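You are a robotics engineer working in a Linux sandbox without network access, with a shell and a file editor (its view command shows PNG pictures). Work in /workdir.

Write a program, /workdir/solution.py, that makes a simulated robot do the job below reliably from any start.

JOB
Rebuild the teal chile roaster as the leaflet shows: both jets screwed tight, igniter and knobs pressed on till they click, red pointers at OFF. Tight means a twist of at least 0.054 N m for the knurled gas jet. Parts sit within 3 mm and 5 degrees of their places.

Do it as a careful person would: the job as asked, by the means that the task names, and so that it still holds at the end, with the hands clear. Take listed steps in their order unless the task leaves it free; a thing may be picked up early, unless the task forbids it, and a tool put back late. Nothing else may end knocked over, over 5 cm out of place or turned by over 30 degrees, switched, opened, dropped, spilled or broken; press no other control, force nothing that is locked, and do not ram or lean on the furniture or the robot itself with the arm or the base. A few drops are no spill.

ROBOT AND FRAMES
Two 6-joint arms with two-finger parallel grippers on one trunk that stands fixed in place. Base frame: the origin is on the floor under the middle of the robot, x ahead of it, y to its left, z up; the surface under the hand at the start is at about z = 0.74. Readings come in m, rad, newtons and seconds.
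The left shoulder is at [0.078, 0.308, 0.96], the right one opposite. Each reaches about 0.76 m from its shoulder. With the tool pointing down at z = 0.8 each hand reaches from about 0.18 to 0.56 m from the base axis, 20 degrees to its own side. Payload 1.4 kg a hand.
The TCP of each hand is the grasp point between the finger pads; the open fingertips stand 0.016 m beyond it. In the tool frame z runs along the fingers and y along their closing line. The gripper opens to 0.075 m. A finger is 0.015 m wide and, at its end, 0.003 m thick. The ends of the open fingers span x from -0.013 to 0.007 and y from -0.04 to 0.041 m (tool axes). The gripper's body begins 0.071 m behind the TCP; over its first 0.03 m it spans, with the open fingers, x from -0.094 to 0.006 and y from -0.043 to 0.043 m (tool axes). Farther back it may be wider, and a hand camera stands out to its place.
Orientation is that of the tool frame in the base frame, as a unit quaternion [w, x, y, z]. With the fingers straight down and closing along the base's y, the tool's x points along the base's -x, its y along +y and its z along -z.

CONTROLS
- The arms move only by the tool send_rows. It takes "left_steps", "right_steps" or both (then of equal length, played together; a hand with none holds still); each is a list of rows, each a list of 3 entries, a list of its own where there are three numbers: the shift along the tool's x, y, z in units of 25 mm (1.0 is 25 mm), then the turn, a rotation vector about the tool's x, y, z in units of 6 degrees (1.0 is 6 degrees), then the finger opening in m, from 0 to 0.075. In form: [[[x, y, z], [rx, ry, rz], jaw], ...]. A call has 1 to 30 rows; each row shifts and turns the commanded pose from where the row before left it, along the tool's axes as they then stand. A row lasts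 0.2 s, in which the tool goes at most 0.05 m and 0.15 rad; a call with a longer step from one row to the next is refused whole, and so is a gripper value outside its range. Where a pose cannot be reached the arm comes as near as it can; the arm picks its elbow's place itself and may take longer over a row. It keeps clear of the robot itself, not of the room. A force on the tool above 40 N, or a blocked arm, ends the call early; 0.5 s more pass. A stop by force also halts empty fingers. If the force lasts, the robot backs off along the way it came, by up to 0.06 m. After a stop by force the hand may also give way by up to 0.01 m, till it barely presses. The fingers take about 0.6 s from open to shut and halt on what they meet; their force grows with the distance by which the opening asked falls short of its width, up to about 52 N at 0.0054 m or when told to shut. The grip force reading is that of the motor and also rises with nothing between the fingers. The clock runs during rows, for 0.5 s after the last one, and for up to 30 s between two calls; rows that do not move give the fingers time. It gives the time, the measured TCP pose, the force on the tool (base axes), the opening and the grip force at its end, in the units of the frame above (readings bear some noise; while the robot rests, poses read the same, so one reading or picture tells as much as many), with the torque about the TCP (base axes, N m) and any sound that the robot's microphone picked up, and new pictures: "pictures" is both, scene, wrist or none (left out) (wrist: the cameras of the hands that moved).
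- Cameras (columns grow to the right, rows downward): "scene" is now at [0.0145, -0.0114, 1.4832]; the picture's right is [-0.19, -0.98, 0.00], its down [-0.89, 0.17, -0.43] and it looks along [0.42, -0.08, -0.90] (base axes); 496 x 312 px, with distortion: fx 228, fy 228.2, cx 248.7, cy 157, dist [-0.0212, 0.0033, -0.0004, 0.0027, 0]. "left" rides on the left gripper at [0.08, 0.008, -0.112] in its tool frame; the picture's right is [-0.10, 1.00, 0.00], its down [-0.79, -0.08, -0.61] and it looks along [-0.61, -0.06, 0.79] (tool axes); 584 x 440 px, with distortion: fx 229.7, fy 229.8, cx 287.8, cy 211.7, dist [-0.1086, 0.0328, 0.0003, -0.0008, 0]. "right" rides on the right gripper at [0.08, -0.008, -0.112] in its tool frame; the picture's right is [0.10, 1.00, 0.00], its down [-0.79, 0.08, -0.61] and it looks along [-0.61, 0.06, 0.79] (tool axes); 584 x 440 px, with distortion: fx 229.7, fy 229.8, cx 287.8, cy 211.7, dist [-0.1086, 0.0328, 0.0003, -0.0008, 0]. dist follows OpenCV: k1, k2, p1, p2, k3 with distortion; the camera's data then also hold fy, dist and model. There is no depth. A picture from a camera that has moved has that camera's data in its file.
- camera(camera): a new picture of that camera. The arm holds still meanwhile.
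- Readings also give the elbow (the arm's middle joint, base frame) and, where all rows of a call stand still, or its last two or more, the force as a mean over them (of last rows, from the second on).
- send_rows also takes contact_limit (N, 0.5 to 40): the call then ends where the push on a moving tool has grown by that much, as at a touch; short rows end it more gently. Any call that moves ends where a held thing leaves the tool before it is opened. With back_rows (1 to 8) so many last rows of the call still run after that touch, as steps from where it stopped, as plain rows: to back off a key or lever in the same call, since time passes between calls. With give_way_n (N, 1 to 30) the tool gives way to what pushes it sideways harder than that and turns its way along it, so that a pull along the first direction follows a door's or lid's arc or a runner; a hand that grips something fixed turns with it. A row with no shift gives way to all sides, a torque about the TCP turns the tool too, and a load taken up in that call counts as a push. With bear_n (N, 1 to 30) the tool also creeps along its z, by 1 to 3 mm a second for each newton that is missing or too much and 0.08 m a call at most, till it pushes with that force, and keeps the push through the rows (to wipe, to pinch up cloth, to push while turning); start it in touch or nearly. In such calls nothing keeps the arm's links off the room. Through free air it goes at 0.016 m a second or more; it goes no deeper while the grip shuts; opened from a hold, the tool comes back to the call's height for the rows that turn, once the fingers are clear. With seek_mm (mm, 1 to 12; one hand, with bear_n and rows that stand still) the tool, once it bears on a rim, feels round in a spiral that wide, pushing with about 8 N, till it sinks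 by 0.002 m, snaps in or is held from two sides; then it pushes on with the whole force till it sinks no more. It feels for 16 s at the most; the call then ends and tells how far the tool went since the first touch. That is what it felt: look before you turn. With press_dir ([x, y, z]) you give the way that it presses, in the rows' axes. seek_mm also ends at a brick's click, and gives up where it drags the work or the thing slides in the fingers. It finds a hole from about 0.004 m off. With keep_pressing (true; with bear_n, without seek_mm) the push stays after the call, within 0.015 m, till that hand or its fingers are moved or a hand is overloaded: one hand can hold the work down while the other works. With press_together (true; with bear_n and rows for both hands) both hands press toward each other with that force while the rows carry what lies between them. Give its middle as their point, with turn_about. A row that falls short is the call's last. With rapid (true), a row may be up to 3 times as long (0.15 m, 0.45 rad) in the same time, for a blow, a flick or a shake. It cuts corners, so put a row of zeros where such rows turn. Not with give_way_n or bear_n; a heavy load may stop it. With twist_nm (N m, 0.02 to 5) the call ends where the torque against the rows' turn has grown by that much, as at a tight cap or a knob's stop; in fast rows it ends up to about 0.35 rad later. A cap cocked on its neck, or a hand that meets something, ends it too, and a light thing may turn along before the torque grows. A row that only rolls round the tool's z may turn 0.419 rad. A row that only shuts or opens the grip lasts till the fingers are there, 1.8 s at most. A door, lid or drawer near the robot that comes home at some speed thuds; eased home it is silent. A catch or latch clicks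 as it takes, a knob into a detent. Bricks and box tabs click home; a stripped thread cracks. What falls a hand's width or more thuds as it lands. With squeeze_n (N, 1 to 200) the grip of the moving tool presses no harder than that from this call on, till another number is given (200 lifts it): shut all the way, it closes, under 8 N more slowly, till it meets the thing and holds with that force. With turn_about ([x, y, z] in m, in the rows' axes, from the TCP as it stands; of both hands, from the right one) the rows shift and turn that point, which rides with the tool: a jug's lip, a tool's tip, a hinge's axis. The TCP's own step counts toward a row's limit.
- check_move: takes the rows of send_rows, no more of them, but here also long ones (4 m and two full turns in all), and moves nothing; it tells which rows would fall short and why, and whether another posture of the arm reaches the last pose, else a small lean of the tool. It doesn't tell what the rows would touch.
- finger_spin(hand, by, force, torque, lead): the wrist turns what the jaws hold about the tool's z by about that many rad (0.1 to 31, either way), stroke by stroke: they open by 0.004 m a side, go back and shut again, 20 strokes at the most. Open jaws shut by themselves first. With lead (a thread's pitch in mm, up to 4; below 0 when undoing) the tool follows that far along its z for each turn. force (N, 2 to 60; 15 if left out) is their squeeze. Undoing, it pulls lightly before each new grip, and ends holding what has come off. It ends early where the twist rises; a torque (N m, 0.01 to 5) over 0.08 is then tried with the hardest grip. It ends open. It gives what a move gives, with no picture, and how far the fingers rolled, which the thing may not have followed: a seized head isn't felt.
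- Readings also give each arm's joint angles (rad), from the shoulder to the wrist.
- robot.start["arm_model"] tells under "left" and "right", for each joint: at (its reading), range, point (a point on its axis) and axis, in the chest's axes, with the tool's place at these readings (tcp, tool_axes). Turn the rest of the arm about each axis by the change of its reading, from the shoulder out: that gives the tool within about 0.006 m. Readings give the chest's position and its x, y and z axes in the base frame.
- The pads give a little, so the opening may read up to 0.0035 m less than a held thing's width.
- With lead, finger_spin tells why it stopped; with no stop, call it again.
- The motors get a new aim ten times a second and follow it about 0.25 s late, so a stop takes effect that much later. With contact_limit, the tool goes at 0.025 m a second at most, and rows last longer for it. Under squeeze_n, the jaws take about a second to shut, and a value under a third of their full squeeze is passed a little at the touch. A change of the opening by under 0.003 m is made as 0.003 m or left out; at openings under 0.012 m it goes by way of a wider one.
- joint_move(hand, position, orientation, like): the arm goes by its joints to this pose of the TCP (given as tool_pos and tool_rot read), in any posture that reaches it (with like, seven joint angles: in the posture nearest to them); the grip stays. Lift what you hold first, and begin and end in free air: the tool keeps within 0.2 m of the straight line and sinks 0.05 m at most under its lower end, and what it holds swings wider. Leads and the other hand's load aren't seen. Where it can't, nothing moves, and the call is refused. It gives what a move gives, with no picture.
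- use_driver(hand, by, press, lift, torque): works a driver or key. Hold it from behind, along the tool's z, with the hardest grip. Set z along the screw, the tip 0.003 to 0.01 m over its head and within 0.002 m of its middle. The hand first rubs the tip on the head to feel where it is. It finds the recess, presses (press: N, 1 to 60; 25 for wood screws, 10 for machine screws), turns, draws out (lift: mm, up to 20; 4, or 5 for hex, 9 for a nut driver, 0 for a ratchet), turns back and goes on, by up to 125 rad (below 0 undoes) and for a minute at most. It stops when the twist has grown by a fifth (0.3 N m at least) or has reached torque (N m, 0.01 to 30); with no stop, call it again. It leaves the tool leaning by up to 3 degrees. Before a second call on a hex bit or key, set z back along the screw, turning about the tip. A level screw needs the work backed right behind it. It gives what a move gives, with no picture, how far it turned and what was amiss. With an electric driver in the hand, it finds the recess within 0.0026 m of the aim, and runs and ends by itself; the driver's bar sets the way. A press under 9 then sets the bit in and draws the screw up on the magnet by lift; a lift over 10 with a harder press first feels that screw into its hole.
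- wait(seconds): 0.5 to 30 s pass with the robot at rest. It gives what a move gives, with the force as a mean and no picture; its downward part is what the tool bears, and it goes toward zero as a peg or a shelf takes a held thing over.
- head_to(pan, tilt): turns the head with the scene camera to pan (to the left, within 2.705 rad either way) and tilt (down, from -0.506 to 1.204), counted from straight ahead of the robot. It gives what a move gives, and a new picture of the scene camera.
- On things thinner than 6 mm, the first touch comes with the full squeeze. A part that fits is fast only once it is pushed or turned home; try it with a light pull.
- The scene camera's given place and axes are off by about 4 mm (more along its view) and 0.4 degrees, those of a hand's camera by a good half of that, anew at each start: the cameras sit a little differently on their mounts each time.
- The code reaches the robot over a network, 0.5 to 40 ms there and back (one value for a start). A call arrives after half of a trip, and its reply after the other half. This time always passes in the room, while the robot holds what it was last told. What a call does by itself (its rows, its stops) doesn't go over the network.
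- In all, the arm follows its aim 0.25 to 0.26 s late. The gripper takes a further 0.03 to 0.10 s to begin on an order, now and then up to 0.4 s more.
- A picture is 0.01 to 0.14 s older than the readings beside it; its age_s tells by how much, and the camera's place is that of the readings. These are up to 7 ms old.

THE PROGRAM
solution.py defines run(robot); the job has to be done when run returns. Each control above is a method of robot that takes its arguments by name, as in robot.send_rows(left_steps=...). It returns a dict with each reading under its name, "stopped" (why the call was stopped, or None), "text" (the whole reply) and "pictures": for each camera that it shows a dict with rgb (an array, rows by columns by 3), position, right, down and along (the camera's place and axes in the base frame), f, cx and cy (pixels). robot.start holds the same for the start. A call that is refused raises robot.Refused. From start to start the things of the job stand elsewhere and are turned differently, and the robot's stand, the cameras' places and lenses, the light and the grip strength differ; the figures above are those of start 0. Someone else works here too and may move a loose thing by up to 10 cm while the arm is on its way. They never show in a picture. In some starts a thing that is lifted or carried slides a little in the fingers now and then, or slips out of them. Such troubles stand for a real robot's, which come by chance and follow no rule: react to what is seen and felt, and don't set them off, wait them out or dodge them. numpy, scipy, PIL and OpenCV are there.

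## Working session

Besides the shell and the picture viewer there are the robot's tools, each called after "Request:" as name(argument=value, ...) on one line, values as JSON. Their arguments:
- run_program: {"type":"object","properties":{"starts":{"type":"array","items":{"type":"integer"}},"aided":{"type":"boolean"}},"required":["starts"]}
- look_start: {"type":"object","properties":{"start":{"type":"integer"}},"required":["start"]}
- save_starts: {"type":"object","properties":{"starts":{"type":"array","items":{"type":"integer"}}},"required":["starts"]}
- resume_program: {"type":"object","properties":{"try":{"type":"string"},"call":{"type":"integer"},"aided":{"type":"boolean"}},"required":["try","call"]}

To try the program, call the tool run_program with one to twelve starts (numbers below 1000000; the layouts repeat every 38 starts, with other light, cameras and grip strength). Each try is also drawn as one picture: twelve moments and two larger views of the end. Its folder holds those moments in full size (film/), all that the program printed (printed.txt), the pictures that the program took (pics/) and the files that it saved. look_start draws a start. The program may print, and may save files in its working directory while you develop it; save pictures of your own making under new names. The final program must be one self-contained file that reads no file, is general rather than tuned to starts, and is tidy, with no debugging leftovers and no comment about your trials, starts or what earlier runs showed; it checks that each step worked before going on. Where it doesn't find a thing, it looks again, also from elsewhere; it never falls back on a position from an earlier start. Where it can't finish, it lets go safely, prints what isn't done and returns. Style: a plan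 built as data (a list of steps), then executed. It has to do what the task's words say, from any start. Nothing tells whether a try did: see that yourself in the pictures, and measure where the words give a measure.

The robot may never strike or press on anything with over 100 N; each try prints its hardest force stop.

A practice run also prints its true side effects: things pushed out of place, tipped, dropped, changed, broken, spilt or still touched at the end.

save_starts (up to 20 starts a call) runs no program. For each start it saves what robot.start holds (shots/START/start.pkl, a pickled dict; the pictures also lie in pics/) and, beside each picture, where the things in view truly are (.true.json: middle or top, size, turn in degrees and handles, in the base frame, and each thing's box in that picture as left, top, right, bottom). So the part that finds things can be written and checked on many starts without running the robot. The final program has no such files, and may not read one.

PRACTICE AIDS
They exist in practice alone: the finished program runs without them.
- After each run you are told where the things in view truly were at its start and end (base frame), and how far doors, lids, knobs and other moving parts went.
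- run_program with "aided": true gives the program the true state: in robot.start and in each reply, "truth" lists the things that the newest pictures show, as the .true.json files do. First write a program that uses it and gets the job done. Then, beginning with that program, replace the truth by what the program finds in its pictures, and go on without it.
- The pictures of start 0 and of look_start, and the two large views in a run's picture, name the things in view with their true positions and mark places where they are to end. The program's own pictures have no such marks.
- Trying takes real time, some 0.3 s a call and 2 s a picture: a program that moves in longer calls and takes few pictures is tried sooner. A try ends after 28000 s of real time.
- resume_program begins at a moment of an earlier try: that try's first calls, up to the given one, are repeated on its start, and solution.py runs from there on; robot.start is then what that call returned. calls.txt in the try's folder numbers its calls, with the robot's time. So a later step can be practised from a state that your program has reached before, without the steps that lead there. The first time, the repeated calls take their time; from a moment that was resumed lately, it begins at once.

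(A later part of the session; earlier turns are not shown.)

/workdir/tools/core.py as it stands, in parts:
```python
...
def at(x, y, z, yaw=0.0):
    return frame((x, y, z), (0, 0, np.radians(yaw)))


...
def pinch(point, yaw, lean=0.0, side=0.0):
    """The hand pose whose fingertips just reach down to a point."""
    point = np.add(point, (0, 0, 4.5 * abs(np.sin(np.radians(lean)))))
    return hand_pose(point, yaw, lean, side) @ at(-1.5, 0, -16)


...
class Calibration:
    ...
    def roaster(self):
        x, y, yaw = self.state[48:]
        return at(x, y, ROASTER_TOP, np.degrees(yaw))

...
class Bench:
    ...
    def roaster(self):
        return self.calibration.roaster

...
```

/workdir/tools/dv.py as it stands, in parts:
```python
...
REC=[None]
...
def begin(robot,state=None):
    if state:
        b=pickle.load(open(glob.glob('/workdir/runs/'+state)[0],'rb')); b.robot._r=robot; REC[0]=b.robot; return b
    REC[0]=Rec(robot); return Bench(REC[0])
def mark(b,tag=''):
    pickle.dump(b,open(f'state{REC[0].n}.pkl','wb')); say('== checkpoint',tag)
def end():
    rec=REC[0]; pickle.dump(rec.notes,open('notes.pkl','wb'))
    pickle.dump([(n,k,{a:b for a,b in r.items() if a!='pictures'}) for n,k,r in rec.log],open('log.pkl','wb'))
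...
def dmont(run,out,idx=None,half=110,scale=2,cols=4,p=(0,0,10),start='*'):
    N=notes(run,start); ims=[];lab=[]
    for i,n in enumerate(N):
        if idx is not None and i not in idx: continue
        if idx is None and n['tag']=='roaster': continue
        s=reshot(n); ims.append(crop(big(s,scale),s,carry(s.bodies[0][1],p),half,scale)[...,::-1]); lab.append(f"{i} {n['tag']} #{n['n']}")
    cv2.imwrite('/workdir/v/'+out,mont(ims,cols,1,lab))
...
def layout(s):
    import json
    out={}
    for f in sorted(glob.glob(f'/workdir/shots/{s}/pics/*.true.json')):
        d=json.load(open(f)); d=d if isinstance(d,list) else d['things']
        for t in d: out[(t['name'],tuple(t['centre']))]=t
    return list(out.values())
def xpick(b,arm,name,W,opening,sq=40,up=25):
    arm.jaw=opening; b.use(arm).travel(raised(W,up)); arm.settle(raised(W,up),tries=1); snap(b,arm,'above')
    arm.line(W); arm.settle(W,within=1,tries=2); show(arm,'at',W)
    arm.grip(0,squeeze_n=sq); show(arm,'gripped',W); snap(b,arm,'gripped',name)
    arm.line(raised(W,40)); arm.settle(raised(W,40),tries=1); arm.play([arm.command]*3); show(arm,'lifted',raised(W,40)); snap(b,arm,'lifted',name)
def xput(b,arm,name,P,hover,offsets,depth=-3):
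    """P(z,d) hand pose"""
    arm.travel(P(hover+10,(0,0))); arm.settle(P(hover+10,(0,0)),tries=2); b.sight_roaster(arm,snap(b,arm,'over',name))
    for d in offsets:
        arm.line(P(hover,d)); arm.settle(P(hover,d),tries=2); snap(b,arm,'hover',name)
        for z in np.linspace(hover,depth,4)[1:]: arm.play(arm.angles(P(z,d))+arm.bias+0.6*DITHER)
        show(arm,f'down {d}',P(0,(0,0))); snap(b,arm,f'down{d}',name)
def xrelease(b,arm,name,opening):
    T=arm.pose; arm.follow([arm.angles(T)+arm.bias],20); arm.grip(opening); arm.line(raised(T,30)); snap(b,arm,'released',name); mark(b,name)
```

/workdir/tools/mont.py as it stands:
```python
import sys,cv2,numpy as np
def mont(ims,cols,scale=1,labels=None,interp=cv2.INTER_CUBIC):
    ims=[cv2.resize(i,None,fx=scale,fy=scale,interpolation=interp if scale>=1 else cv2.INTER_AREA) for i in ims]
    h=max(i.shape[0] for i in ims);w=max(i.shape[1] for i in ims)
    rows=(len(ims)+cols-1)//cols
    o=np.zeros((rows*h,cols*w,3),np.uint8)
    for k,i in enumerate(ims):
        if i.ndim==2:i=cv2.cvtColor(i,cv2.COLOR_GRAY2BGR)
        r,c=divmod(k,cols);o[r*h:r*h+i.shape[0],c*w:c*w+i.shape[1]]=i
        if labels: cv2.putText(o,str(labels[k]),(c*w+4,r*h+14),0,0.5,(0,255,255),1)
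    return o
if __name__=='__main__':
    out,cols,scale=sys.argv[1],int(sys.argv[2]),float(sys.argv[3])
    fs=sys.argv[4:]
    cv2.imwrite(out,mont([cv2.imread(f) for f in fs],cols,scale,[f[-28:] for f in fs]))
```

```bash
cd /workdir; cat src/60* src/70* src/80*
```

```text
# ------------------------------------------------------------- calibration

class Calibration:
    """A Kalman filter over the errors of both arms' readings and the roaster's place.

    An arm's errors are joint offsets, a shift of its base, a shift and a turn of
    its tool, sag under gravity, and a local rest that fades as the arm moves."""

    LOCAL = np.array([0.8] * 3 + [0.004] * 3)
    ARM = np.r_[[0.02] * 6, [3] * 3, [4] * 3, [0.04] * 3, [0.03] * 3, LOCAL]
    SLICES = {"left": slice(0, 24), "right": slice(24, 48)}

    def __init__(self):
        self.state = np.zeros(51)
        self.covariance = np.diag(np.r_[self.ARM, self.ARM, 1, 1, 1] ** 2)
        self.last_q = {}

    @property
    def roaster(self):
        x, y, yaw = self.state[48:]
        return at(x, y, ROASTER_TOP, np.degrees(yaw))

    def move_roaster(self, pose, shift, turn):
        """Start again from this pose, good to so many mm and degrees."""
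        self.state[48:] = *pose[:2, 3], np.radians(yaw_of(pose))
        self.covariance[48:, :] = self.covariance[:, 48:] = 0
        self.doubt_roaster(shift, turn)

    def doubt_roaster(self, shift, turn):
        self.covariance[48:, 48:] += np.diag([shift, shift, np.radians(turn)]) ** 2

    def basis(self, side, read):
        J = forward(side, inverse(side, read)[0])[1]
        R, zero = read[:3, :3], np.zeros((3, 3))
        levers = np.abs(J[2, 1:4] - [J[2, 3], J[2, 3], 0]) / 300
        return np.hstack([J, np.eye(6, 3), np.block([[R, zero], [zero, R]]),
                          J[:, 1:4] * levers, np.eye(6)])

    def true(self, side, read):
        return nudge(read, self.basis(side, read) @ self.state[self.SLICES[side]])

    def reading(self, side, true):
        read = true
        for _ in range(3):
            read = nudge(true, -self.basis(side, read) @ self.state[self.SLICES[side]])
        return read

    def moved_to(self, side, q):
        """Let the local error fade by how far the arm has gone since it was last seen."""
        keep = np.exp(-norm(q - self.last_q.get(side, q)) / 0.7)
        local = np.arange(51)[self.SLICES[side]][-6:]
        self.state[local] *= keep
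        self.covariance[local, :] *= keep
        self.covariance[:, local] *= keep
        self.covariance[local, local] += (1 - keep ** 2) * self.LOCAL ** 2
        self.last_q[side] = q

    def sensitivity(self, side, read, point):
        """How the twist by which a thing at this point seems off depends on the state."""
        lever = np.eye(6)
        lever[:3, 3:] = np.cross(np.eye(3), point - read[:3, 3]).T
        H = np.zeros((6, 51))
        H[:, self.SLICES[side]] = -lever @ self.basis(side, read)
        return H

    def roaster_sensitivity(self, side, read):
        H = self.sensitivity(side, read, self.roaster[:3, 3])
        H[[0, 1, 5], [48, 49, 50]] = 1
        return H

    def spread(self, H):
        return H @ self.covariance @ H.T + spread(0.3, 0.3, 0.1, 0.1)

    def update(self, H, seen, information):
        """Take in the twist by which the roaster seemed off its expected pose."""
        noise = inv(information + 1e-3 * inv(self.spread(H))) + spread(0.1, 0.1, 0.03, 0.03)
        gain = self.covariance @ H.T @ inv(H @ self.covariance @ H.T + noise)
        self.state += gain @ seen
        self.covariance -= gain @ H @ self.covariance
        self.covariance = (self.covariance + self.covariance.T) / 2


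# ------------------------------------------------------------------ an arm

TRAVEL_HEIGHT = 890.0    # nothing of the hand or its load goes lower between two places
DITHER = np.outer([1, -0.85, 0.7, -0.55, 0.4, -0.25, 0.1, 0], [12, 16, -16, 16, 16, 16]) / 1000


class Arm:
    """Moves one arm between true poses, through its joint angles."""

    def __init__(self, robot, side, calibration):
        self.robot, self.side, self.calibration = robot, side, calibration
        self.take(robot.start)
        self.mount = inv(self.read) @ camera_pose(robot.start["pictures"][side])
        self.lens_shift = np.zeros(3)
        self.command = self.q              # the joint angles last asked for
        self.bias = np.zeros(6)            # by how much they lead the readings at rest
        self.jaw, self.load = 75.0, []     # the opening asked for; (shape, pose in the hand)

    def take(self, reply):
        self.reply = reply
        self.read = frame(1000 * np.array(reply[self.side + "_tool_pos"]))
        w, x, y, z = reply[self.side + "_tool_rot"]
        self.read[:3, :3] = Rotation.from_quat([x, y, z, w]).as_matrix()
        self.q = inverse(self.side, self.read)[0]
        self.width = 1000 * reply[self.side + "_width"]

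    @property
    def pose(self):
        return self.calibration.true(self.side, self.read)

    def angles(self, pose):
        """The joint angles that put the hand at a true pose, or as near as it can come."""
        q, _ = inverse(self.side, self.calibration.reading(self.side, pose))
        return np.clip(q, LOW, HIGH)

    def margin(self, pose):
        return inverse(self.side, self.calibration.reading(self.side, pose))[1]

    def play(self, path, **options):
        """Send one row for each set of joint angles."""
        for first in range(0, len(path), 30):
            rows, pose = [], forward(self.side, self.command)[0]
            for self.command in np.clip(path[first:first + 30], LOW - 0.03, HIGH + 0.01):
                step = inv(pose) @ forward(self.side, self.command)[0]
                pose = pose @ step
                turn = Rotation.from_matrix(step[:3, :3]).as_rotvec(degrees=True)
                rows.append([(step[:3, 3] / 25).tolist(), (turn / 6).tolist(), self.jaw / 1000])
            self.take(self.robot.send_rows(**{self.side + "_steps": rows}, **options))
            if self.reply["stopped"]:
                self.command = self.q
                raise Trouble(f"the {self.side} arm stopped: {self.reply['stopped']}")

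    def follow(self, path, pace=40.0):
        """Go through these joint angles at up to so many mm a row, easing in and out."""
        path = np.array([self.command, *path])
        poses = [forward(self.side, q)[0] for q in path]
        steps = np.array([twist(b, a) for a, b in zip(poses, poses[1:])])
        costs = np.max([norm(steps[:, :3]), 320 * norm(steps[:, 3:]),
                        250 * abs(np.diff(path, axis=0)).max(1)], 0) / pace
        marks = np.r_[0, np.cumsum(costs + 1e-6)]
        count = int(np.ceil(marks[-1])) + 2
        speeds = np.minimum(1, np.minimum(np.arange(count), np.arange(count)[::-1]) * 0.4 + 0.3)
        times = np.cumsum(speeds) / speeds.sum() * marks[-1]
        self.play(np.transpose([np.interp(times, marks, joint) for joint in path.T]))

    def straight(self, start, end):
        step = twist(end, start)
        count = int(max(norm(step[:3]) / 15, norm(step[3:]) / 0.06)) + 1
        return [self.angles(nudge(start, step * k / count)) + self.bias for k in range(1, count + 1)]

    def line(self, pose, pace=25.0):
        self.follow(self.straight(self.pose, pose), pace)

    def aloft(self, pose):
        """The pose, raised till the hand and its load are at travel height."""
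        bodies = [(hand_shape(self.width) + [CAMERA_BODY], np.eye(4)), *self.load]
        lowest = min(carry(pose @ held, solid.points(30))[:, 2].min()
                     for shape, held in bodies for solid in shape)
        return raised(pose, max(0, TRAVEL_HEIGHT - lowest))

    def travel(self, pose, low=False):
        """Go straight up, across at travel height, and straight down to the pose."""
        if low and norm(twist(pose, self.pose)[:2]) < 25:
            return self.line(pose)
        start, end = self.aloft(self.pose), self.aloft(pose)
        q0, q1 = self.angles(start), self.angles(end)
        count = int(abs(q1 - q0).max() / 0.1) + 1
        across = [self.calibration.true(self.side, forward(self.side, q)[0])
                  for q in np.linspace(q0, q1, count + 1)[1:]]
        self.follow(self.straight(self.pose, start)
                    + [self.angles(self.aloft(T)) + self.bias for T in across]
                    + self.straight(end, pose))

    def settle(self, pose, within=0.6, tries=4):
        """Shake the joints' friction off and correct until the hand stands at the pose."""
        goal = self.angles(pose)
        for k in range(tries):
            self.play(goal + self.bias + DITHER)
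            self.bias = np.clip(self.bias + (0.8 if k == 0 else 0.5) * (goal - self.q), -0.08, 0.08)
            error = twist(pose, self.pose)
            if norm(error[:2]) < within and abs(error[2]) < 2 * within:
                break

    def pushing(self, pose, force):
        """The joint angles with which the hand at this pose exerts this force."""
        q = self.angles(pose)
        return q + self.bias + forward(self.side, q)[1][:3].T @ force / STIFFNESS

    def relax(self):
        """Stop pushing, so that the arm does not spring when it lets go."""
        self.follow([self.q + self.bias], 20)

    def grip(self, opening, **options):
        self.jaw = float(np.clip(opening, 0, 75))
        self.play([self.command], **options)

    def shoot(self, bodies=()):
        picture = self.robot.camera(camera=self.side)["pictures"][self.side]
        self.read = camera_pose(picture) @ inv(self.mount)
        self.calibration.moved_to(self.side, self.q)
        return self.develop(picture, bodies)

    def develop(self, picture, bodies=()):
        hand = self.pose
        own = [(hand_shape(self.width), hand)] + [(shape, hand @ held) for shape, held in self.load]
        return Shot(picture, hand @ frame(self.lens_shift) @ self.mount, own + list(bodies))


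# --------------------------------------------------------------- the bench

class Bench:
    """Both arms, and what is known about the things on the table."""

    def __init__(self, robot):
        self.robot = robot
        self.calibration = Calibration()
        self.arms = [Arm(robot, side, self.calibration) for side in ("left", "right")]
        self.fitted = []       # (part, pose on the roaster)

    @property
    def roaster(self):
        return self.calibration.roaster

    def park(self, arm):
        sign = np.sign(SHOULDER[arm.side][1])
        pose = hand_pose((250, 450 * sign, 960), 40 * sign, 10)
        if norm(arm.pose[:3, 3] - pose[:3, 3]) > 60:
            arm.travel(pose)

    def use(self, arm):
        """Get the other arm out of this one's way."""
        self.park(self.arms[arm is self.arms[0]])
        return arm

    def viewpoint(self, arm, point, distance, turns=range(-90, 91, 15)):
        """A pose from which the hand camera looks down on a point, clear of the fingers."""
        ray = np.array([-0.27, 0, 0.96])
        heading = np.degrees(np.arctan2(*(point - SHOULDER[arm.side])[1::-1]))
        options = []
        for turn, lean, back in itertools.product(turns, range(0, 61, 4), (0, 30, 60, 120)):
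            pose = hand_pose((0, 0, 0), heading, lean) @ at(0, 0, 0, -turn)
            sight = pose[:3, :3] @ ray
            pose[:3, 3] = point - (distance + back) * sight - pose[:3, :3] @ arm.mount[:3, 3]
            cost = np.degrees(np.arccos(-sight[2])) + 0.2 * abs(turn) + 0.2 * back
            options.append((cost, pose))
        for _, pose in sorted(options, key=lambda option: option[0]):
            if arm.aloft(pose)[2, 3] < pose[2, 3] + 45 and arm.margin(pose) > 0.05:
                return pose
        raise Trouble("no view of the place can be reached")

    def look(self, arm, point, distance, **options):
        self.use(arm).travel(self.viewpoint(arm, point, distance, **options))
        arm.play([arm.command])
        return self.shoot(arm)

    def shoot(self, arm):
        return arm.shoot([(part.shape, self.roaster @ pose) for part, pose in self.fitted])

    def sight_roaster(self, arm, shot):
        """Correct the calibration by the roaster in this picture, and the shot with it."""
        calibration, hand = self.calibration, arm.pose
        calibration.doubt_roaster(0.2, 0.05)
        H = calibration.roaster_sensitivity(arm.side, arm.read)
        doubt = calibration.spread(H)
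        fit = fit_edges(shot, ROASTER, self.roaster, 4 * doubt, (5, 3, 2, 2))
        if fit.score < 0.55:
            starts = ROASTER.candidates(shot, self.roaster, 50, 5, (-6, -3, 0, 3, 6), 5)
            loose = 4 * doubt + spread(10, 1, 0.2, 3)
            fit = max([fit] + [fit_edges(shot, ROASTER, start, loose, (10, 8, 6, 4, 3, 2, 2))
                               for start in starts], key=lambda fit: fit.score)
        seen = twist(fit.pose, self.roaster)
        note("roaster", shot, ROASTER, fit, seen)
        if fit.score < 0.4 or fit.count < 60:
            return False
        if seen @ inv(doubt) @ seen > 30:
            calibration.doubt_roaster(norm(seen[:2]), abs(np.degrees(seen[5])))
        calibration.update(H, seen, fit.information / 4)
        correction = arm.pose @ inv(hand)
        shot.pose = correction @ shot.pose
        own = 1 + len(arm.load)
        shot.bodies[:own] = [(shape, correction @ pose) for shape, pose in shot.bodies[:own]]
        return True

    def survey_roaster(self, arm):
        for distance, turns in ((240, range(-90, 91, 15)), (300, (-60, 60)), (200, (-30, 30))):
            shot = self.look(arm, carry(self.roaster, (-30, 0, 0)), distance, turns=turns)
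            if self.sight_roaster(arm, shot):
                return shot
        raise Trouble("the roaster can't be made out")

    def find_roaster(self):
        for arm in self.arms:
            self.park(arm)
        for pan, tilt in ((0, 0.95), (0.3, 0.8), (-0.3, 0.8)):
            picture = self.robot.head_to(pan=pan, tilt=tilt)["pictures"]["scene"]
            shot, fits = Shot(picture, camera_pose(picture)), []
            for yaw in (0, 180):
                guess = at(540, 0, ROASTER_TOP, yaw)
                guess = ROASTER.candidates(shot, guess, (200, 260), 12, (-5, 5), 1)[0]
                guess = ROASTER.candidates(shot, guess, 16, 4, range(-15, 16, 3), 1)[0]
                fits.append(fit_edges(shot, ROASTER, guess, spread(10, 2, 0.5, 5), (4, 3, 2, 2)))
            fit = max(fits, key=lambda fit: fit.score)
            if fit.score > 0.35:
                return self.calibration.move_roaster(fit.pose, 8, 1)
        raise Trouble("the roaster isn't in sight")

    def place_lens(self, arm):
        """Measure where the hand camera sits, by its own fingers over the bare table."""
        sign = np.sign(SHOULDER[arm.side][1])
        for y in (300, 360, 240):
            self.use(arm).travel(hand_pose((260, y * sign, 910), -90 * sign))
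            shot, hand = self.shoot(arm), arm.pose
            fit = fit_edges(shot, Fingers(arm.width), hand, spread(3, 3, 0.01, 0.01), (10, 6, 4, 2, 2))
            note("fingers", shot, None, fit, (inv(fit.pose) @ hand)[:3, 3])
            if fit.score > 0.75:
                arm.lens_shift += (inv(fit.pose) @ hand)[:3, 3]
                return
        raise Trouble(f"the {arm.side} fingers can't be made out")

    def drag(self, arm, shift):
        """Pull what the hand holds along the table, building up the force that it takes."""
        goal, force = frame(shift) @ arm.pose, 9.0
        for _ in range(14):
            left = (goal - arm.pose)[:3, 3] * (1, 1, 0)
            if left @ shift < 8 * norm(shift):
                break
            way = left / norm(left)
            aim = frame(-way * max(0, norm(left) - 20)) @ goal
            arm.follow([arm.pushing(aim, way * force + (0, 0, 6))], 15)
            force = np.clip(force + 0.15 * (aim - arm.pose)[:3, 3] @ way, 0, 17)
        note("drag", arm.pose, twist(arm.pose, goal), force, arm.width, arm.reply[arm.side + "_wrist_force"])
        arm.relax()

    def roaster_grasp(self, arm):
        """A grasp on the fitting that is nearest to the robot on the roaster's middle line."""
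        yaw, sign = yaw_of(self.roaster), -np.sign(SHOULDER[arm.side][1])
        if abs(yaw) < 90:
            point, yaw, width = (*SOCKET, 1.0), 45 * sign, 18.8
        else:
            point, yaw, width = (42.6, 0, 0.5), wrap(yaw + 180) + 90 * sign, 4.8
        for lean in range(0, 50, 3):
            grasp = pinch(carry(self.roaster, point), yaw, lean)
            if arm.margin(raised(grasp, 20)) > 0.1:
                return inv(self.roaster) @ grasp, width
        raise Trouble("the roaster is out of reach")

    def bring_roaster(self):
        """Slide the roaster straight in, to where upright hands can work on it."""
        arm = self.arms[int(self.roaster[1, 3] < 20)]
        lane = carry(self.roaster, (-32, 0, 0))[1]
        goal = 345 if abs(yaw_of(self.roaster)) < 90 else 320
        for _ in range(7):
            if self.roaster[0, 3] < goal + 15:
                return
            grasp, width = self.roaster_grasp(arm)
            arm.jaw = width + 14
            self.use(arm).travel(raised(self.roaster @ grasp, 20), low=True)
            arm.settle(raised(self.roaster @ grasp, 20), tries=1)
            self.sight_roaster(arm, self.shoot(arm))
            arm.line(self.roaster @ grasp)
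            arm.settle(self.roaster @ grasp, within=1.5, tries=2)
            arm.grip(0, squeeze_n=200)
            start = arm.pose
            if abs(arm.width - width) < 4:
                length = min(100, self.roaster[0, 3] - goal + 4)
                try:
                    self.drag(arm, np.array([-length, np.clip(lane - start[1, 3], -10, 10), 0]))
                except Trouble as trouble:
                    note("drag", trouble)
            self.calibration.move_roaster(frame((arm.pose - start)[:3, 3]) @ self.roaster, 6, 3)
            arm.grip(width + 14)
            arm.line(raised(arm.pose, 35))
            if not self.sight_roaster(arm, self.shoot(arm)):
                self.survey_roaster(arm)
        raise Trouble("the roaster can't be brought within reach")
```

```bash
cd /workdir; cat tools/dv.py; cat solution.py; cat /tmp/head.txt
```

```text
"""dev helpers around core"""
import sys; sys.path.insert(0,'/workdir/tools')
from core import *
import core, pickle, glob, time, os
from mont import mont
np.set_printoptions(precision=1,suppress=True,linewidth=170)
def save(f,im): cv2.imwrite('/workdir/v/'+f,im[...,::-1])
def load(run,start='*'): return pickle.load(open(glob.glob(f'/workdir/runs/{run:03d}_*{start}/log.pkl')[0],'rb'))
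def fmt(T): return '(%.1f %.1f %.1f | yaw %.1f tilt %.1f)'%(*T[:3,3],yaw_of(T),tilt_of(T))
def fmtw(d): return '(%.1f %.1f %.1f | %.1f %.1f %.1f)'%(*d[:3],*np.degrees(d[3:]))
def true_roaster(truth):
    t=[t for t in truth if t['name']=='chile roaster'][0]
    return at(t['centre'][0]*1000,t['centre'][1]*1000,800,t['yaw']+90)@at(23,0,0)
def dots(im,px,col,scale,r=6):
    for q in px:
        if np.isfinite(q).all() and abs(q).max()<2000: cv2.circle(im,tuple((((q+.5)*scale-.5)*8).round().astype(int)),r,col,-1,cv2.LINE_AA,3)
def big(shot,scale=2,gamma=0.75): return cv2.resize((255*(shot.rgb/255.)**gamma).astype(np.uint8),None,fx=scale,fy=scale,interpolation=cv2.INTER_CUBIC)
def draw(shot,model,pose,scale=2,im=None):
    im=big(shot,scale) if im is None else im
    P,px,n,off,w=model.measure(shot,pose,2); ok=(w>0.2)&(abs(off)<1)
    dots(im,px[ok],(0,255,0),scale); dots(im,px[~ok],(255,0,0),scale); return im
def wire(shot,shape,pose,scale=2,im=None,col=(255,0,255),step=2,hide=True):
    im=big(shot,scale) if im is None else im
    P=carry(pose,np.vstack([s.edges(carry(inv(pose),shot.eye),step) for s in shape])[:,:3])
    if hide:
        r=P-shot.eye; P=P[cast([(shape,pose)],shot.eye,r/norm(r)[:,None])[0]>norm(r)-0.5]
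    dots(im,shot.project(P),col,scale,5); return im
def crop(im,shot,p,half,scale):
    c=((shot.project(p)+.5)*scale).astype(int); h=int(half*scale)
    im=cv2.copyMakeBorder(im,4*h,4*h,4*h,4*h,cv2.BORDER_CONSTANT); c=np.clip(c,-2*h,[im.shape[1]-6*h,im.shape[0]-6*h])+4*h
    return im[c[1]-h:c[1]+h,c[0]-h:c[0]+h]
class Fake:
    def __init__(s,start): s.start=start

class Rec:
    """records calls, keeps truth, numbers calls"""
    def __init__(s,robot): s._r=robot; s.start=robot.start; s.log=[('start',{},robot.start)]; s.n=0; s.truth=list(robot.start.get('truth') or []); s.t=0; s.notes=[]
    def __getstate__(s): return dict(start=s.start,n=s.n,truth=s.truth,t=s.t)
    def __setstate__(s,d): s.__dict__.update(d); s.log=[]; s.notes=[]
    def __getattr__(s,name):
        if name.startswith('_'): raise AttributeError(name)
        if name=='Refused': return s._r.Refused
        def f(**k):
            r=getattr(s._r,name)(**k); s.n+=1; s.log.append((name,k,r)); s.t=r.get('time_s',s.t)
            if r.get('truth'): s.truth=r['truth']
            extra=' | '.join(l for l in r['text'].split('\n') if l.strip() and not l.startswith(('left_','right_','chest','time_s','head pan','left joints','right joints')))
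            if extra and name not in('camera','head_to') or r.get('stopped'): print(f'   #{s.n} t{s.t:.0f} {name}: {extra[:400]}')
            return r
        return f
REC=[None]
def say(*a): print(f'#{REC[0].n} t{REC[0].t:.0f}',*a,flush=True)
def _note(tag,*a):
    rec=REC[0]
    if len(a)>=3 and isinstance(a[2],Fit):
        shot,model,fit=a[:3]; say(tag,fmt(fit.pose),'score %.2f n %d'%(fit.score,fit.count),*[fmtw(x) if isinstance(x,np.ndarray) and x.shape==(6,) else x for x in a[3:]])
        keep(tag,shot,fit.pose)
    else: say(tag,*[fmt(x) if isinstance(x,np.ndarray) and x.shape==(4,4) else fmtw(x) if isinstance(x,np.ndarray) and x.shape==(6,) else '%.2f'%x if isinstance(x,float) else x for x in a])
def keep(tag,shot,pose=None,**k):
    rec=REC[0]
    rec.notes.append(dict(tag=tag,n=rec.n,pic=dict(rgb=shot.rgb,f=shot.focal[0],fy=shot.focal[1],cx=shot.centre[0],cy=shot.centre[1],dist=shot.dist),cam=shot.pose.copy(),bodies=list(shot.bodies),pose=pose,truth=rec.truth,**k))
core.note=_note
def reshot(n): return Shot(n['pic'],n['cam'],n['bodies'])
def notes(run,start='*'): return pickle.load(open(glob.glob(f'/workdir/runs/{run:03d}_*{start}/notes.pkl')[0],'rb'))
def begin(robot,state=None):
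    if state:
        b=pickle.load(open(glob.glob('/workdir/runs/'+state)[0],'rb')); b.robot._r=robot; REC[0]=b.robot; return b
    REC[0]=Rec(robot); return Bench(REC[0])
def mark(b,tag=''):
    pickle.dump(b,open(f'state{REC[0].n}.pkl','wb')); say('== checkpoint',tag)
def end():
    rec=REC[0]; pickle.dump(rec.notes,open('notes.pkl','wb'))
    pickle.dump([(n,k,{a:b for a,b in r.items() if a!='pictures'}) for n,k,r in rec.log],open('log.pkl','wb'))
def things(name): return [t for t in REC[0].truth if t['name']==name]
def show(arm,tag,T=None):
    r=arm.reply; h=arm.side; J=forward(h,arm.q)[1]; W=np.linalg.solve(J.T,STIFFNESS*(arm.command-arm.bias-arm.q))
    say(tag,h,fmt(arm.pose),'' if T is None else 'err '+fmtw(twist(arm.pose,T)),'F',np.array(r.get(h+'_mean force',r[h+'_wrist_force'])),'Fk',W[:3],'Tz',r[h+'_torque'][2],'w %.1f'%arm.width,'g',r[h+'_grip_force'])
def plane(shot,T,xr,yr,res=0.2,step=10,gamma=0.6,vertical=False):
    """picture laid on the x-y plane of T (or its x-z plane), x to the right, y/z up, with a grid"""
    xs=np.arange(xr[0],xr[1],res); ys=np.arange(yr[1],yr[0],-res); X,Y=np.meshgrid(xs,ys)
    P=np.stack([X,0*X,Y] if vertical else [X,Y,0*X],-1)
    im=cv2.remap((255*(shot.rgb/255.)**gamma).astype(np.uint8),shot.project(carry(T,P)).astype(np.float32),None,cv2.INTER_CUBIC); o=im.copy()
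    for x in np.arange(np.ceil(xr[0]/step)*step,xr[1],step):
        c=int(round((x-xr[0])/res)); cv2.line(o,(c,0),(c,len(ys)),(0,0,255)); [cv2.putText(k,'%d'%x,(c+1,10),0,.35,(0,0,255)) for k in(o,im)]
    for y in np.arange(np.ceil(yr[0]/step)*step,yr[1],step):
        c=int(round((yr[1]-y)/res)); cv2.line(o,(0,c),(len(xs),c),(0,0,255)); [cv2.putText(k,'%d'%y,(0,c-1),0,.35,(0,0,255)) for k in(o,im)]
    return cv2.addWeighted(im,.75,o,.25,0)
def facing(shot,p):
    """frame at p whose x-z plane faces the camera"""
    d=np.array(p)-shot.eye; return at(*p,np.degrees(np.arctan2(d[1],d[0]))-90)
def tpose(t): return at(*(1000*np.array(t['centre'])),t['yaw'])
def nearest(name,p): 
    c=things(name)
    return min(c,key=lambda t:norm(1000*np.array(t['centre'])-p)) if c else None
def tshow(b,name,p):
    t=nearest(name,np.array(p))
    if t is None: return say(name,'not in truth')
    TR=[x for x in REC[0].truth if x['name']=='chile roaster']
    TR=true_roaster(TR) if TR else b.roaster
    say('   truth',name,1000*np.array(t['centre']),'yaw',t['yaw'],'tilt',t['tilt'],'z',t['foot_top_z'],'size',t['size'],'| on roaster',carry(inv(TR),1000*np.array(t['centre'])),'roaster',fmt(TR))
def snap(b,arm,tag,name=None):
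    s=b.shoot(arm); keep(tag,s,arm.pose,width=arm.width)
    if name: tshow(b,name,arm.pose[:3,3])
    return s
def resync(arm):
    q=Rotation.from_matrix(arm.read[:3,:3]).as_quat()
    arm.take(arm.robot.joint_move(hand=arm.side,position=(arm.read[:3,3]/1000).tolist(),orientation=[q[3],*q[:3]]))
    arm.command=arm.q
def dmont(run,out,idx=None,half=110,scale=2,cols=4,p=(0,0,10),start='*'):
    N=notes(run,start); ims=[];lab=[]
    for i,n in enumerate(N):
        if idx is not None and i not in idx: continue
        if idx is None and n['tag']=='roaster': continue
        s=reshot(n); ims.append(crop(big(s,scale),s,carry(s.bodies[0][1],p),half,scale)[...,::-1]); lab.append(f"{i} {n['tag']} #{n['n']}")
    cv2.imwrite('/workdir/v/'+out,mont(ims,cols,1,lab))
def spin(b,arm,P,total0=0):
    """P(z,yaw); returns when tight"""
    mid=np.degrees(np.arctan2(*(P(0,0)[:3,3]-SHOULDER[arm.side])[1::-1])); cur=mid; total=total0; hits=0
    while total<1400:
        z=max(3.5,6-total/360)
        arm.grip(23)
        arm.follow([arm.angles(P(z,y))+arm.bias for y in np.linspace(cur,mid+100,20)],46); cur=mid+100
        arm.settle(P(z,cur),within=1.2,tries=2)
        arm.grip(0,squeeze_n=20)
        while cur>mid-90:
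            d=min(cur-(mid-100),max(20,980-total))
            arm.play([arm.angles(P(z,y))+arm.bias for y in np.linspace(cur,cur-d,int(d/7.5)+2)[1:]]); cur-=d; total+=d
            tz=arm.reply[arm.side+'_torque'][2]; lag=(arm.command-arm.bias-arm.q)[5]*1000
            say('spin %.0f Tz %.2f lag %.1f w %.1f'%(total,tz,lag,arm.width),fmtw(twist(arm.pose,P(z,cur))))
            hits=hits+1 if (tz-0.045)/0.16+(lag-7)/16>1.1 else 0
            if hits==2: arm.relax(); arm.grip(23); return True
    return False
def lower(arm,P,zs,amp=0.5):
    for z in zs:
        arm.play(arm.angles(P(z))+arm.bias+amp*DITHER); show(arm,f'z{z}',P(0))
def layout(s):
    import json
    out={}
    for f in sorted(glob.glob(f'/workdir/shots/{s}/pics/*.true.json')):
        d=json.load(open(f)); d=d if isinstance(d,list) else d['things']
        for t in d: out[(t['name'],tuple(t['centre']))]=t
    return list(out.values())
def xpick(b,arm,name,W,opening,sq=40,up=25):
    arm.jaw=opening; b.use(arm).travel(raised(W,up)); arm.settle(raised(W,up),tries=1); snap(b,arm,'above')
    arm.line(W); arm.settle(W,within=1,tries=2); show(arm,'at',W)
    arm.grip(0,squeeze_n=sq); show(arm,'gripped',W); snap(b,arm,'gripped',name)
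    arm.line(raised(W,40)); arm.settle(raised(W,40),tries=1); arm.play([arm.command]*3); show(arm,'lifted',raised(W,40)); snap(b,arm,'lifted',name)
def xput(b,arm,name,P,hover,offsets,depth=-3):
    """P(z,d) hand pose"""
    arm.travel(P(hover+10,(0,0))); arm.settle(P(hover+10,(0,0)),tries=2); b.sight_roaster(arm,snap(b,arm,'over',name))
    for d in offsets:
        arm.line(P(hover,d)); arm.settle(P(hover,d),tries=2); snap(b,arm,'hover',name)
        for z in np.linspace(hover,depth,4)[1:]: arm.play(arm.angles(P(z,d))+arm.bias+0.6*DITHER)
        show(arm,f'down {d}',P(0,(0,0))); snap(b,arm,f'down{d}',name)
def xrelease(b,arm,name,opening):
    T=arm.pose; arm.follow([arm.angles(T)+arm.bias],20); arm.grip(opening); arm.line(raised(T,30)); snap(b,arm,'released',name); mark(b,name)
import sys; sys.path.insert(0,'/workdir/tools')
from dv import *
def run(robot):
    b=begin(robot,'023*/state388.pkl'); L,R=b.arms; rb=REC[0]
    try:
        name='burner body'; X=at(647,222,746); G=pinch((3,0,26),-8,28)
        xpick(b,L,name,X@G,50,200)
        xput(b,L,name,lambda z,d:b.roaster@at(*d,z)@G,20,[(5,0),(0,3.5),(2,0),(0,0)]); xrelease(b,L,name,50)
        name='large flame ring'; X=at(647,368,746,7); G=pinch((5,-46,1),0,28)
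        xpick(b,L,name,X@G,40,200)
        xput(b,L,name,lambda z,d:b.roaster@at(*d,24+z,-40)@G,9,[(4,0),(0,2.5),(0,0)]); xrelease(b,L,name,32)
        name='large flame cover'; X=at(498,366,746,8); G=pinch((0,-45,2),0,0)
        xpick(b,L,name,X@G,48,200)
        xput(b,L,name,lambda z,d:b.roaster@at(*d,32+z,-40)@G,16,[(4,0),(0,2.5),(0,0)]); xrelease(b,L,name,38)
    finally: end()
        b.find_roaster(); TR=true_roaster(REC[0].truth); say('scene',fmtw(twist(b.roaster,TR)))
        b.calibration.move_roaster(TR,0.3,0.2)
        for arm in(L,R):
            b.place_lens(arm)
            for turns in((0,),(-70,),(70,)):
                b.sight_roaster(arm,b.look(arm,carry(b.roaster,(-30,0,0)),220,turns=turns))
        mark(b,'calibrated')
```

```bash
cd /workdir; ls runs/024_start2 runs/024_start2/film; cat tools/pr.sh; tools/pr.sh 024 200 | tail -30; python - <<'E'
import sys; sys.path.insert(0,'tools')
from dv import *
for t in layout(2): print(t['name'],1000*np.array(t['centre']),t['yaw'],t['tilt'],t['size'],t['foot_top_z'],{k:v for k,v in t.items() if k not in('name','centre','yaw','tilt','size','foot_top_z','box')})
E
```

```text
runs/024_start2:
calls.txt
film
film.png
log.pkl
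notes.pkl
pics
printed.txt
solution.py
state438.pkl
state482.pkl
state524.pkl

runs/024_start2/film:
00_654s.png
01_688s.png
02_688s.png
03_726s.png
04_726s.png
05_764s.png
06_764s.png
07_806s.png
08_806s.png
09_849s.png
10_849s.png
11_860s.png
#!/bin/bash
cat /workdir/runs/$1*/printed.txt | sed 's/\(right\|left\) ([^)]*)//; s/size.*on roaster/R/; s/ roaster (.*//' | cut -c1-${2:-200}
#454 t760
#458 t766    truth large flame ring [360.  -5. 839.] yaw -146.0 tilt 4 z [0.828, 0.85] R [ 8.3 -2.8 39. ]
#461 t772 down (4, 0)  err (4.9 -0.6 9.1 | -0.2 -0.7 0.0) F [-1.1  1.5  2.2] Fk [ 1.6 -1.2 -6.3] Tz 0.04 w 19.0 g 55.8
#462 t772    truth large flame ring [360.  -6. 839.] yaw -146.0 tilt 3 z [0.828, 0.849] R [ 8.3 -3.8 39. ]
#466 t778    truth large flame ring [353.  -1. 836.] yaw -146.0 tilt 2 z [0.826, 0.845] R [ 1.   0.7 36. ]
#469 t784 down (0, 2.5)  err (-1.5 3.6 4.6 | 0.1 0.2 0.2) F [-1.3 -0.5  1.6] Fk [ 0.8 -0.4 -4.9] Tz 0.07 w 19.0 g 56.1
#470 t784    truth large flame ring [353.  -2. 833.] yaw -146.0 tilt 2 z [0.824, 0.843] R [ 1.1 -0.3 33. ]
#474 t790    truth large flame ring [355.  -3. 837.] yaw -146.0 tilt 2 z [0.827, 0.846] R [ 3.1 -1.2 37. ]
#477 t796 down (0, 0)  err (-2.2 2.4 4.3 | 0.2 0.1 0.1) F [-2.   3.7  0.4] Fk [ 3.  -3.4 -4.4] Tz 0.05 w 19.0 g 56.0
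#478 t796    truth large flame ring [353.  -2. 833.] yaw -146.0 tilt 2 z [0.824, 0.842] R [ 1.1 -0.3 33. ]
#482 t800    truth large flame ring [353.  -2. 831.] yaw -146.0 tilt 0 z [0.824, 0.838] R [ 1.1 -0.3 31. ]
#482 t800 == checkpoint large flame ring
#488 t811 at  err (2.4 0.4 2.2 | 0.1 -0.4 0.0) F [ 1.9  0.4 -0.2] Fk [-4.4 -0.3 -0.4] Tz -0.01 w 47.9 g 0.0
#489 t813 gripped  err (-1.3 1.3 3.0 | 0.5 0.3 0.0) F [ 2.4 -0.1  0.4] Fk [ 5.   0.4 -0.6] Tz 0.01 w 30.2 g 55.6
#490 t813    truth large flame cover [503. 367. 752.] yaw -99.0 tilt 0 z [0.746, 0.759] R [125.  378.2 -48. ]
#493 t817 lifted  err (-1.4 -1.2 -6.7 | -0.5 0.3 0.0) F [-1.1  0.  -2.5] Fk [0.5 0.  0.5] Tz 0.04 w 30.2 g 56.0
#494 t817    truth large flame cover [503. 363. 781.] yaw -99.0 tilt 1 z [0.773, 0.789] R [125.3 374.3 -19. ]
#498 t826    truth large flame cover [356.  -6. 859.] yaw -151.0 tilt 1 z [0.851, 0.866] R [ 4.4 -4.1 59. ]
#498 t826
#501 t829    truth large flame cover [358.  -7. 850.] yaw -151.0 tilt 1 z [0.842, 0.857] R [ 6.4 -5.  50. ]
#504 t836 down (4, 0)  err (7.1 0.0 9.0 | -0.1 -1.1 0.1) F [-0.9 -0.3  1.4] Fk [-5.9  6.7 -6.2] Tz -0.01 w 30.2 g 55.7
#505 t836    truth large flame cover [361.  -6. 844.] yaw -151.0 tilt 1 z [0.836, 0.852] R [ 9.3 -3.8 44. ]
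#509 t841    truth large flame cover [355.  -3. 851.] yaw -151.0 tilt 1 z [0.843, 0.858] R [ 3.1 -1.2 51. ]
#512 t848 down (0, 2.5)  err (0.1 3.7 4.1 | 0.1 -0.1 0.2) F [ 1.5 -1.4  1.2] Fk [-2.6  2.8 -3.4] Tz 0.01 w 30.2 g 55.0
#513 t848    truth large flame cover [354.  -2. 838.] yaw -151.0 tilt 1 z [0.831, 0.845] R [ 2.1 -0.3 38. ]
#516 t851    truth large flame cover [355.  -7. 850.] yaw -151.0 tilt 1 z [0.843, 0.857] R [ 3.4 -5.2 50. ]
#519 t857 down (0, 0)  err (-0.4 2.7 3.3 | 0.3 -0.4 0.1) F [-2.   1.9  0.5] Fk [ 7.2 -8.5 -0.1] Tz 0.02 w 30.2 g 55.2
#520 t857    truth large flame cover [354.  -3. 838.] yaw -151.0 tilt 0 z [0.831, 0.844] R [ 2.1 -1.2 38. ]
#524 t860    truth large flame cover [354.  -3. 838.] yaw -151.0 tilt 0 z [0.832, 0.844] R [ 2.1 -1.2 38. ]
#524 t860 == checkpoint large flame cover
chile roaster [573.   0. 779.] -90.0 0 [0.25, 0.296, 0.077] [0.74, 0.817] {}
burner body [647. 221. 767.] -90.0 0 [0.112, 0.112, 0.043] [0.746, 0.789] {}
large flame ring [647. 367. 753.] -90.0 0 [0.112, 0.112, 0.014] [0.746, 0.76] {}
large flame cover [498. 365. 752.] -90.0 0 [0.12, 0.12, 0.012] [0.746, 0.758] {}
small flame ring [530. 183. 753.] -90.0 0 [0.038, 0.036, 0.014] [0.746, 0.76] {}
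small flame cover [530. 255. 753.] -90.0 0 [0.044, 0.044, 0.014] [0.746, 0.76] {}
pan support [ 470. -274.  784.] -179.0 0 [0.062, 0.008, 0.077] [0.746, 0.823] {}
pan support [ 471. -314.  784.] -179.0 0 [0.062, 0.008, 0.077] [0.746, 0.823] {}
pan support [ 472. -354.  784.] -179.0 0 [0.062, 0.008, 0.077] [0.746, 0.823] {}
pan support [ 472. -394.  784.] -179.0 0 [0.062, 0.008, 0.077] [0.746, 0.823] {}
roasting screen [ 622. -300.  758.] -90.0 0 [0.272, 0.2, 0.036] [0.74, 0.776] {'handles': [[0.622, -0.399, 0.766]]}
knurled gas jet [ 427. -175.  770.] -89.0 0 [0.015, 0.015, 0.016] [0.762, 0.777] {}
knurled gas jet [ 473. -174.  770.] -89.0 0 [0.015, 0.015, 0.016] [0.762, 0.777] {}
spark igniter [ 450. -225.  769.] -89.0 0 [0.012, 0.012, 0.032] [0.753, 0.785] {}
gas knob [445. 187. 760.] -65.0 0 [0.04, 0.038, 0.028] [0.746, 0.774] {}
gas knob [397. 273. 758.] -73.0 12 [0.04, 0.038, 0.028] [0.739, 0.776] {}
```

```bash
cd /workdir; cat > solution.py <<'E'
import sys; sys.path.insert(0,'/workdir/tools')
from dv import *
def run(robot):
    b=begin(robot,'024*/state524.pkl'); L,R=b.arms; rb=REC[0]
    try:
        name='small flame ring'; X=at(530,183,746); G=pinch((0,0,5),0,0)
        xpick(b,L,name,X@G,55,30)
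        xput(b,L,name,lambda z,d:b.roaster@at(*d,37+z,-40)@G,12,[(4,0),(0,2.5),(0,1.5),(0,0)]); xrelease(b,L,name,46)
        name='small flame cover'; X=at(530,255,746); G=pinch((0,0,6),0,0)
        xpick(b,L,name,X@G,62,30)
        xput(b,L,name,lambda z,d:b.roaster@at(*d,45+z,-40)@G,12,[(4,0),(0,2.5),(0,1.5),(0,0)]); xrelease(b,L,name,56)
        name='gas knob'; X=at(445,187,746,25); G=pinch((0,0,16),0,0)
        xpick(b,L,name,X@G,32,200)
        xput(b,L,name,lambda z,d:b.roaster@at(-139.8+d[0],56+d[1],z,0)@G,24,[(4,0),(0,2.5),(0,1.5),(0,0)],depth=0); mark(b,'knob down')
    finally: end()
E
```

```text
(no output)
```

Request:
resume_program(try="024_start2", call=524, aided=true)

```text
start 2: the program crashed; ended at 948 s after 60 calls; force stops 0; side effects: none; picture: runs/025_start2/film.png
truly, at the start (base frame, m): chile roaster middle [0.573, 0.0, 0.779], turned -90.0 degrees; burner body middle [0.647, 0.221, 0.767], turned -90.0 degrees; large flame ring middle [0.647, 0.367, 0.753], turned -90.0 degrees; large flame cover middle [0.498, 0.365, 0.752], turned -90.0 degrees; small flame ring middle [0.53, 0.183, 0.753], turned -90.0 degrees; small flame cover middle [0.53, 0.255, 0.753], turned -90.0 degrees; pan support middle [0.47, -0.274, 0.784], turned -179.0 degrees; pan support middle [0.471, -0.314, 0.784], turned -179.0 degrees; pan support middle [0.472, -0.354, 0.784], turned -179.0 degrees; pan support middle [0.472, -0.394, 0.784], turned -179.0 degrees; roasting screen middle [0.622, -0.3, 0.758], turned -90.0 degrees; knurled gas jet middle [0.427, -0.175, 0.77], turned -89.0 degrees; knurled gas jet middle [0.473, -0.174, 0.77], turned -89.0 degrees; spark igniter middle [0.45, -0.225, 0.769], turned -89.0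 degrees; gas knob middle [0.445, 0.187, 0.76], turned -65.0 degrees; gas knob middle [0.397, 0.273, 0.758], turned -73.0 degrees
truly, at the end (base frame, m): chile roaster middle [0.329, 0.0, 0.779], turned -94.0 degrees; burner body middle [0.352, -0.002, 0.822], turned -93.0 degrees; large flame cover middle [0.356, -0.007, 0.841], turned -150.0 degrees; small flame ring middle [0.363, -0.013, 0.841], turned -135.0 degrees; small flame cover middle [0.521, 0.259, 0.753], turned -89.0 degrees; pan support middle [0.47, -0.274, 0.784], turned -179.0 degrees; pan support middle [0.471, -0.314, 0.784], turned -179.0 degrees; pan support middle [0.472, -0.354, 0.784], turned -179.0 degrees; pan support middle [0.472, -0.394, 0.784], turned -179.0 degrees; roasting screen middle [0.622, -0.3, 0.758], turned -90.0 degrees; spark igniter middle [0.277, 0.004, 0.817], turned -66.0 degrees; gas knob middle [0.445, 0.187, 0.76], turned -65.0 degrees; gas knob middle [0.397, 0.273, 0.758], turned -73.0 degrees; burner board middle [0.56, 0.295, 0.743], turned -90.0 degrees; mill spindle middle [0.445, 0.498, 0.838], turned -90.0 degrees; clay dish middle [0.59, 0.505, 0.759], turned -90.0 degrees
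8 60. ] roaster (351.9 -1.6 800.0 | yaw -4.0 tilt 0.0)
#570 t929 down (0, 0) left (353.1 -1.9 860.4 | yaw -35.7 tilt 0.3) err (0.7 0.5 2.4 | -0.2 -0.2 0.1) F [-0.5  1.1  0.5] Fk [-1.6  1.1 -2.4] Tz 0.03 w 37.2 g 26.6
#571 t929    truth small flame ring [361. -11. 850.] yaw -135.0 tilt 0 z [0.843, 0.857] size [0.038, 0.036, 0.014] | on roaster [ 9.7 -8.7 50. ] roaster (351.9 -1.6 800.0 | yaw -4.0 tilt 0.0)
#575 t933    truth small flame ring [363. -13. 841.] yaw -135.0 tilt 45 z [0.824, 0.859] size [0.038, 0.036, 0.014] | on roaster [ 11.8 -10.6  41. ] roaster (351.9 -1.6 800.0 | yaw -4.0 tilt 0.0)
#575 t933 == checkpoint small flame ring
#581 t944 at left (529.4 255.1 765.2 | yaw -46.6 tilt 0.5) err (-2.1 0.1 -2.8 | 0.2 0.4 0.0) F [ 2.  -0.6 -0.6] Fk [10.8 -0.7  1. ] Tz -0.03 w 62.2 g 0.1
#582 t945 gripped left (530.2 255.0 765.9 | yaw 155.2 tilt 0.2) err (-1.3 -0.0 -2.1 | 0.2 -0.0 0.0) F [ 1.4  0.  -0.2] Fk [57.1 -4.   3.4] Tz -0.01 w 42.8 g 27.3
#583 t945    truth small flame cover [531. 255. 753.] yaw -90.0 tilt 0 z [0.746, 0.761] size [0.044, 0.044, 0.014] | on roaster [160.7 268.5 -47. ] roaster (351.9 -1.6 800.0 | yaw -4.0 tilt 0.0)
   #584 t948 send_rows: stopped in row 4 (left hand): the held thing left the tool; the commanded pose is now the measured one
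Traceback (most recent call last):
  File "solution.py", line 10, in run
    xpick(b,L,name,X@G,62,30)
    ~~~~~^^^^^^^^^^^^^^^^^^^^
  File "/workdir/tools/dv.py", line 146, in xpick
    arm.line(raised(W,40)); arm.settle(raised(W,40),tries=1); arm.play([arm.command]*3); show(arm,'lifted',raised(W,40)); snap(b,arm,'lifted',name)
    ~~~~~~~~^^^^^^^^^^^^^^
  File "/workdir/tools/core.py", line 661, in line
    self.follow(self.straight(self.pose, pose), pace)
    ~~~~~~~~~~~^^^^^^^^^^^^^^^^^^^^^^^^^^^^^^^^^^^^^^
  File "/workdir/tools/core.py", line 653, in follow
    self.play(np.transpose([np.interp(times, marks, joint) for joint in path.T]))
    ~~~~~~~~~^^^^^^^^^^^^^^^^^^^^^^^^^^^^^^^^^^^^^^^^^^^^^^^^^^^^^^^^^^^^^^^^^^^^
  File "/workdir/tools/core.py", line 640, in play
    raise Trouble(f"the {self.side} arm stopped: {self.reply['stopped']}")
core.Trouble: the left arm stopped: stopped in row 4 (left hand): the held thing left the tool; the commanded pose is now the measured one
```

```bash
cd /workdir; tools/pr.sh 025 200 | head -60; python - <<'E'
import sys; sys.path.insert(0,'tools')
from dv import *
dmont(25,'a.png',half=100,scale=2,cols=4)
E
```

```text
#530 t870 at  err (-13.8 2.0 -2.9 | 0.3 1.7 0.1) F [ 6.4 -1.1  1.8] Fk [-20.5   4.4  -2.5] Tz -0.04 w 55.2 g 0.1
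#531 t872 gripped  err (-14.8 1.8 -3.3 | 0.3 1.9 -0.0) F [-1.9  0.8  3. ] Fk [-18.7   4.1  -2.3] Tz -0.03 w 37.2 g 26.8
#532 t872    truth small flame ring [530. 185. 753.] yaw -91.0 tilt 0 z [0.746, 0.76] R [164.6 198.6 -47. ]
#535 t877 lifted  err (-28.4 4.8 -19.9 | 1.4 4.5 -0.2) F [-2.1  0.6 -0.8] Fk [26.2 -5.6  3.5] Tz -0.02 w 37.2 g 26.9
#536 t877    truth small flame ring [516. 188. 775.] yaw -91.0 tilt 3 z [0.767, 0.783] R [150.4 200.6 -25. ]
#540 t884    truth small flame ring [363. -11. 865.] yaw -134.0 tilt 1 z [0.857, 0.873] R [11.7 -8.6 65. ]
#540 t884
#543 t888    truth small flame ring [364. -13. 858.] yaw -135.0 tilt 1 z [0.851, 0.866] R [ 12.8 -10.5  58. ]
#546 t894 down (4, 0)  err (5.1 -0.1 2.5 | -0.6 -0.3 0.0) F [ 1.1 -1.1  0.6] Fk [ 4.  -4.6 -0.6] Tz -0.04 w 37.2 g 26.5
#547 t894    truth small flame ring [365. -12. 850.] yaw -135.0 tilt 1 z [0.843, 0.858] R [13.7 -9.5 50. ]
#551 t899    truth small flame ring [361.  -9. 859.] yaw -135.0 tilt 0 z [0.852, 0.866] R [ 9.5 -6.7 59. ]
#554 t906 down (0, 2.5)  err (1.7 2.1 2.4 | -0.6 -0.3 0.1) F [ 1.3 -1.4  1.5] Fk [-0.4 -0.4 -1.9] Tz 0.0 w 37.2 g 27.3
#555 t906    truth small flame ring [361. -10. 850.] yaw -135.0 tilt 0 z [0.843, 0.857] R [ 9.6 -7.7 50. ]
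#559 t911    truth small flame ring [360.  -9. 859.] yaw -135.0 tilt 0 z [0.852, 0.866] R [ 8.6 -6.8 59. ]
#562 t918 down (0, 1.5)  err (0.8 0.6 2.6 | -0.2 -0.2 0.1) F [ 2.3 -1.7  1.8] Fk [-7.3  7.2 -4.3] Tz -0.01 w 37.2 g 26.8
#563 t918    truth small flame ring [361. -10. 850.] yaw -135.0 tilt 0 z [0.843, 0.857] R [ 9.6 -7.7 50. ]
#567 t923    truth small flame ring [360. -12. 860.] yaw -135.0 tilt 0 z [0.853, 0.867] R [ 8.8 -9.8 60. ]
#570 t929 down (0, 0)  err (0.7 0.5 2.4 | -0.2 -0.2 0.1) F [-0.5  1.1  0.5] Fk [-1.6  1.1 -2.4] Tz 0.03 w 37.2 g 26.6
#571 t929    truth small flame ring [361. -11. 850.] yaw -135.0 tilt 0 z [0.843, 0.857] R [ 9.7 -8.7 50. ]
#575 t933    truth small flame ring [363. -13. 841.] yaw -135.0 tilt 45 z [0.824, 0.859] R [ 11.8 -10.6  41. ]
#575 t933 == checkpoint small flame ring
#581 t944 at  err (-2.1 0.1 -2.8 | 0.2 0.4 0.0) F [ 2.  -0.6 -0.6] Fk [10.8 -0.7  1. ] Tz -0.03 w 62.2 g 0.1
#582 t945 gripped  err (-1.3 -0.0 -2.1 | 0.2 -0.0 0.0) F [ 1.4  0.  -0.2] Fk [57.1 -4.   3.4] Tz -0.01 w 42.8 g 27.3
#583 t945    truth small flame cover [531. 255. 753.] yaw -90.0 tilt 0 z [0.746, 0.761] R [160.7 268.5 -47. ]
   #584 t948 send_rows: stopped in row 4 (left hand): the held thing left the tool; the commanded pose is now the measured one
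Traceback (most recent call last):
  File "solution.py", line 10, in run
    xpick(b,L,name,X@G,62,30)
    ~~~~~^^^^^^^^^^^^^^^^^^^^
  File "/workdir/tools/dv.py", line 146, in xpick
    arm.line(raised(W,40)); arm.settle(raised(W,40),tries=1); arm.play([arm.command]*3); show(arm,'lifted',raised(W,40)); snap(b,arm,'lifted',name)
    ~~~~~~~~^^^^^^^^^^^^^^
  File "/workdir/tools/core.py", line 661, in line
    self.follow(self.straight(self.pose, pose), pace)
    ~~~~~~~~~~~^^^^^^^^^^^^^^^^^^^^^^^^^^^^^^^^^^^^^^
  File "/workdir/tools/core.py", line 653, in follow
    self.play(np.transpose([np.interp(times, marks, joint) for joint in path.T]))
    ~~~~~~~~~^^^^^^^^^^^^^^^^^^^^^^^^^^^^^^^^^^^^^^^^^^^^^^^^^^^^^^^^^^^^^^^^^^^^
  File "/workdir/tools/core.py", line 640, in play
    raise Trouble(f"the {self.side} arm stopped: {self.reply['stopped']}")
core.Trouble: the left arm stopped: stopped in row 4 (left hand): the held thing left the tool; the commanded pose is now the measured one
```

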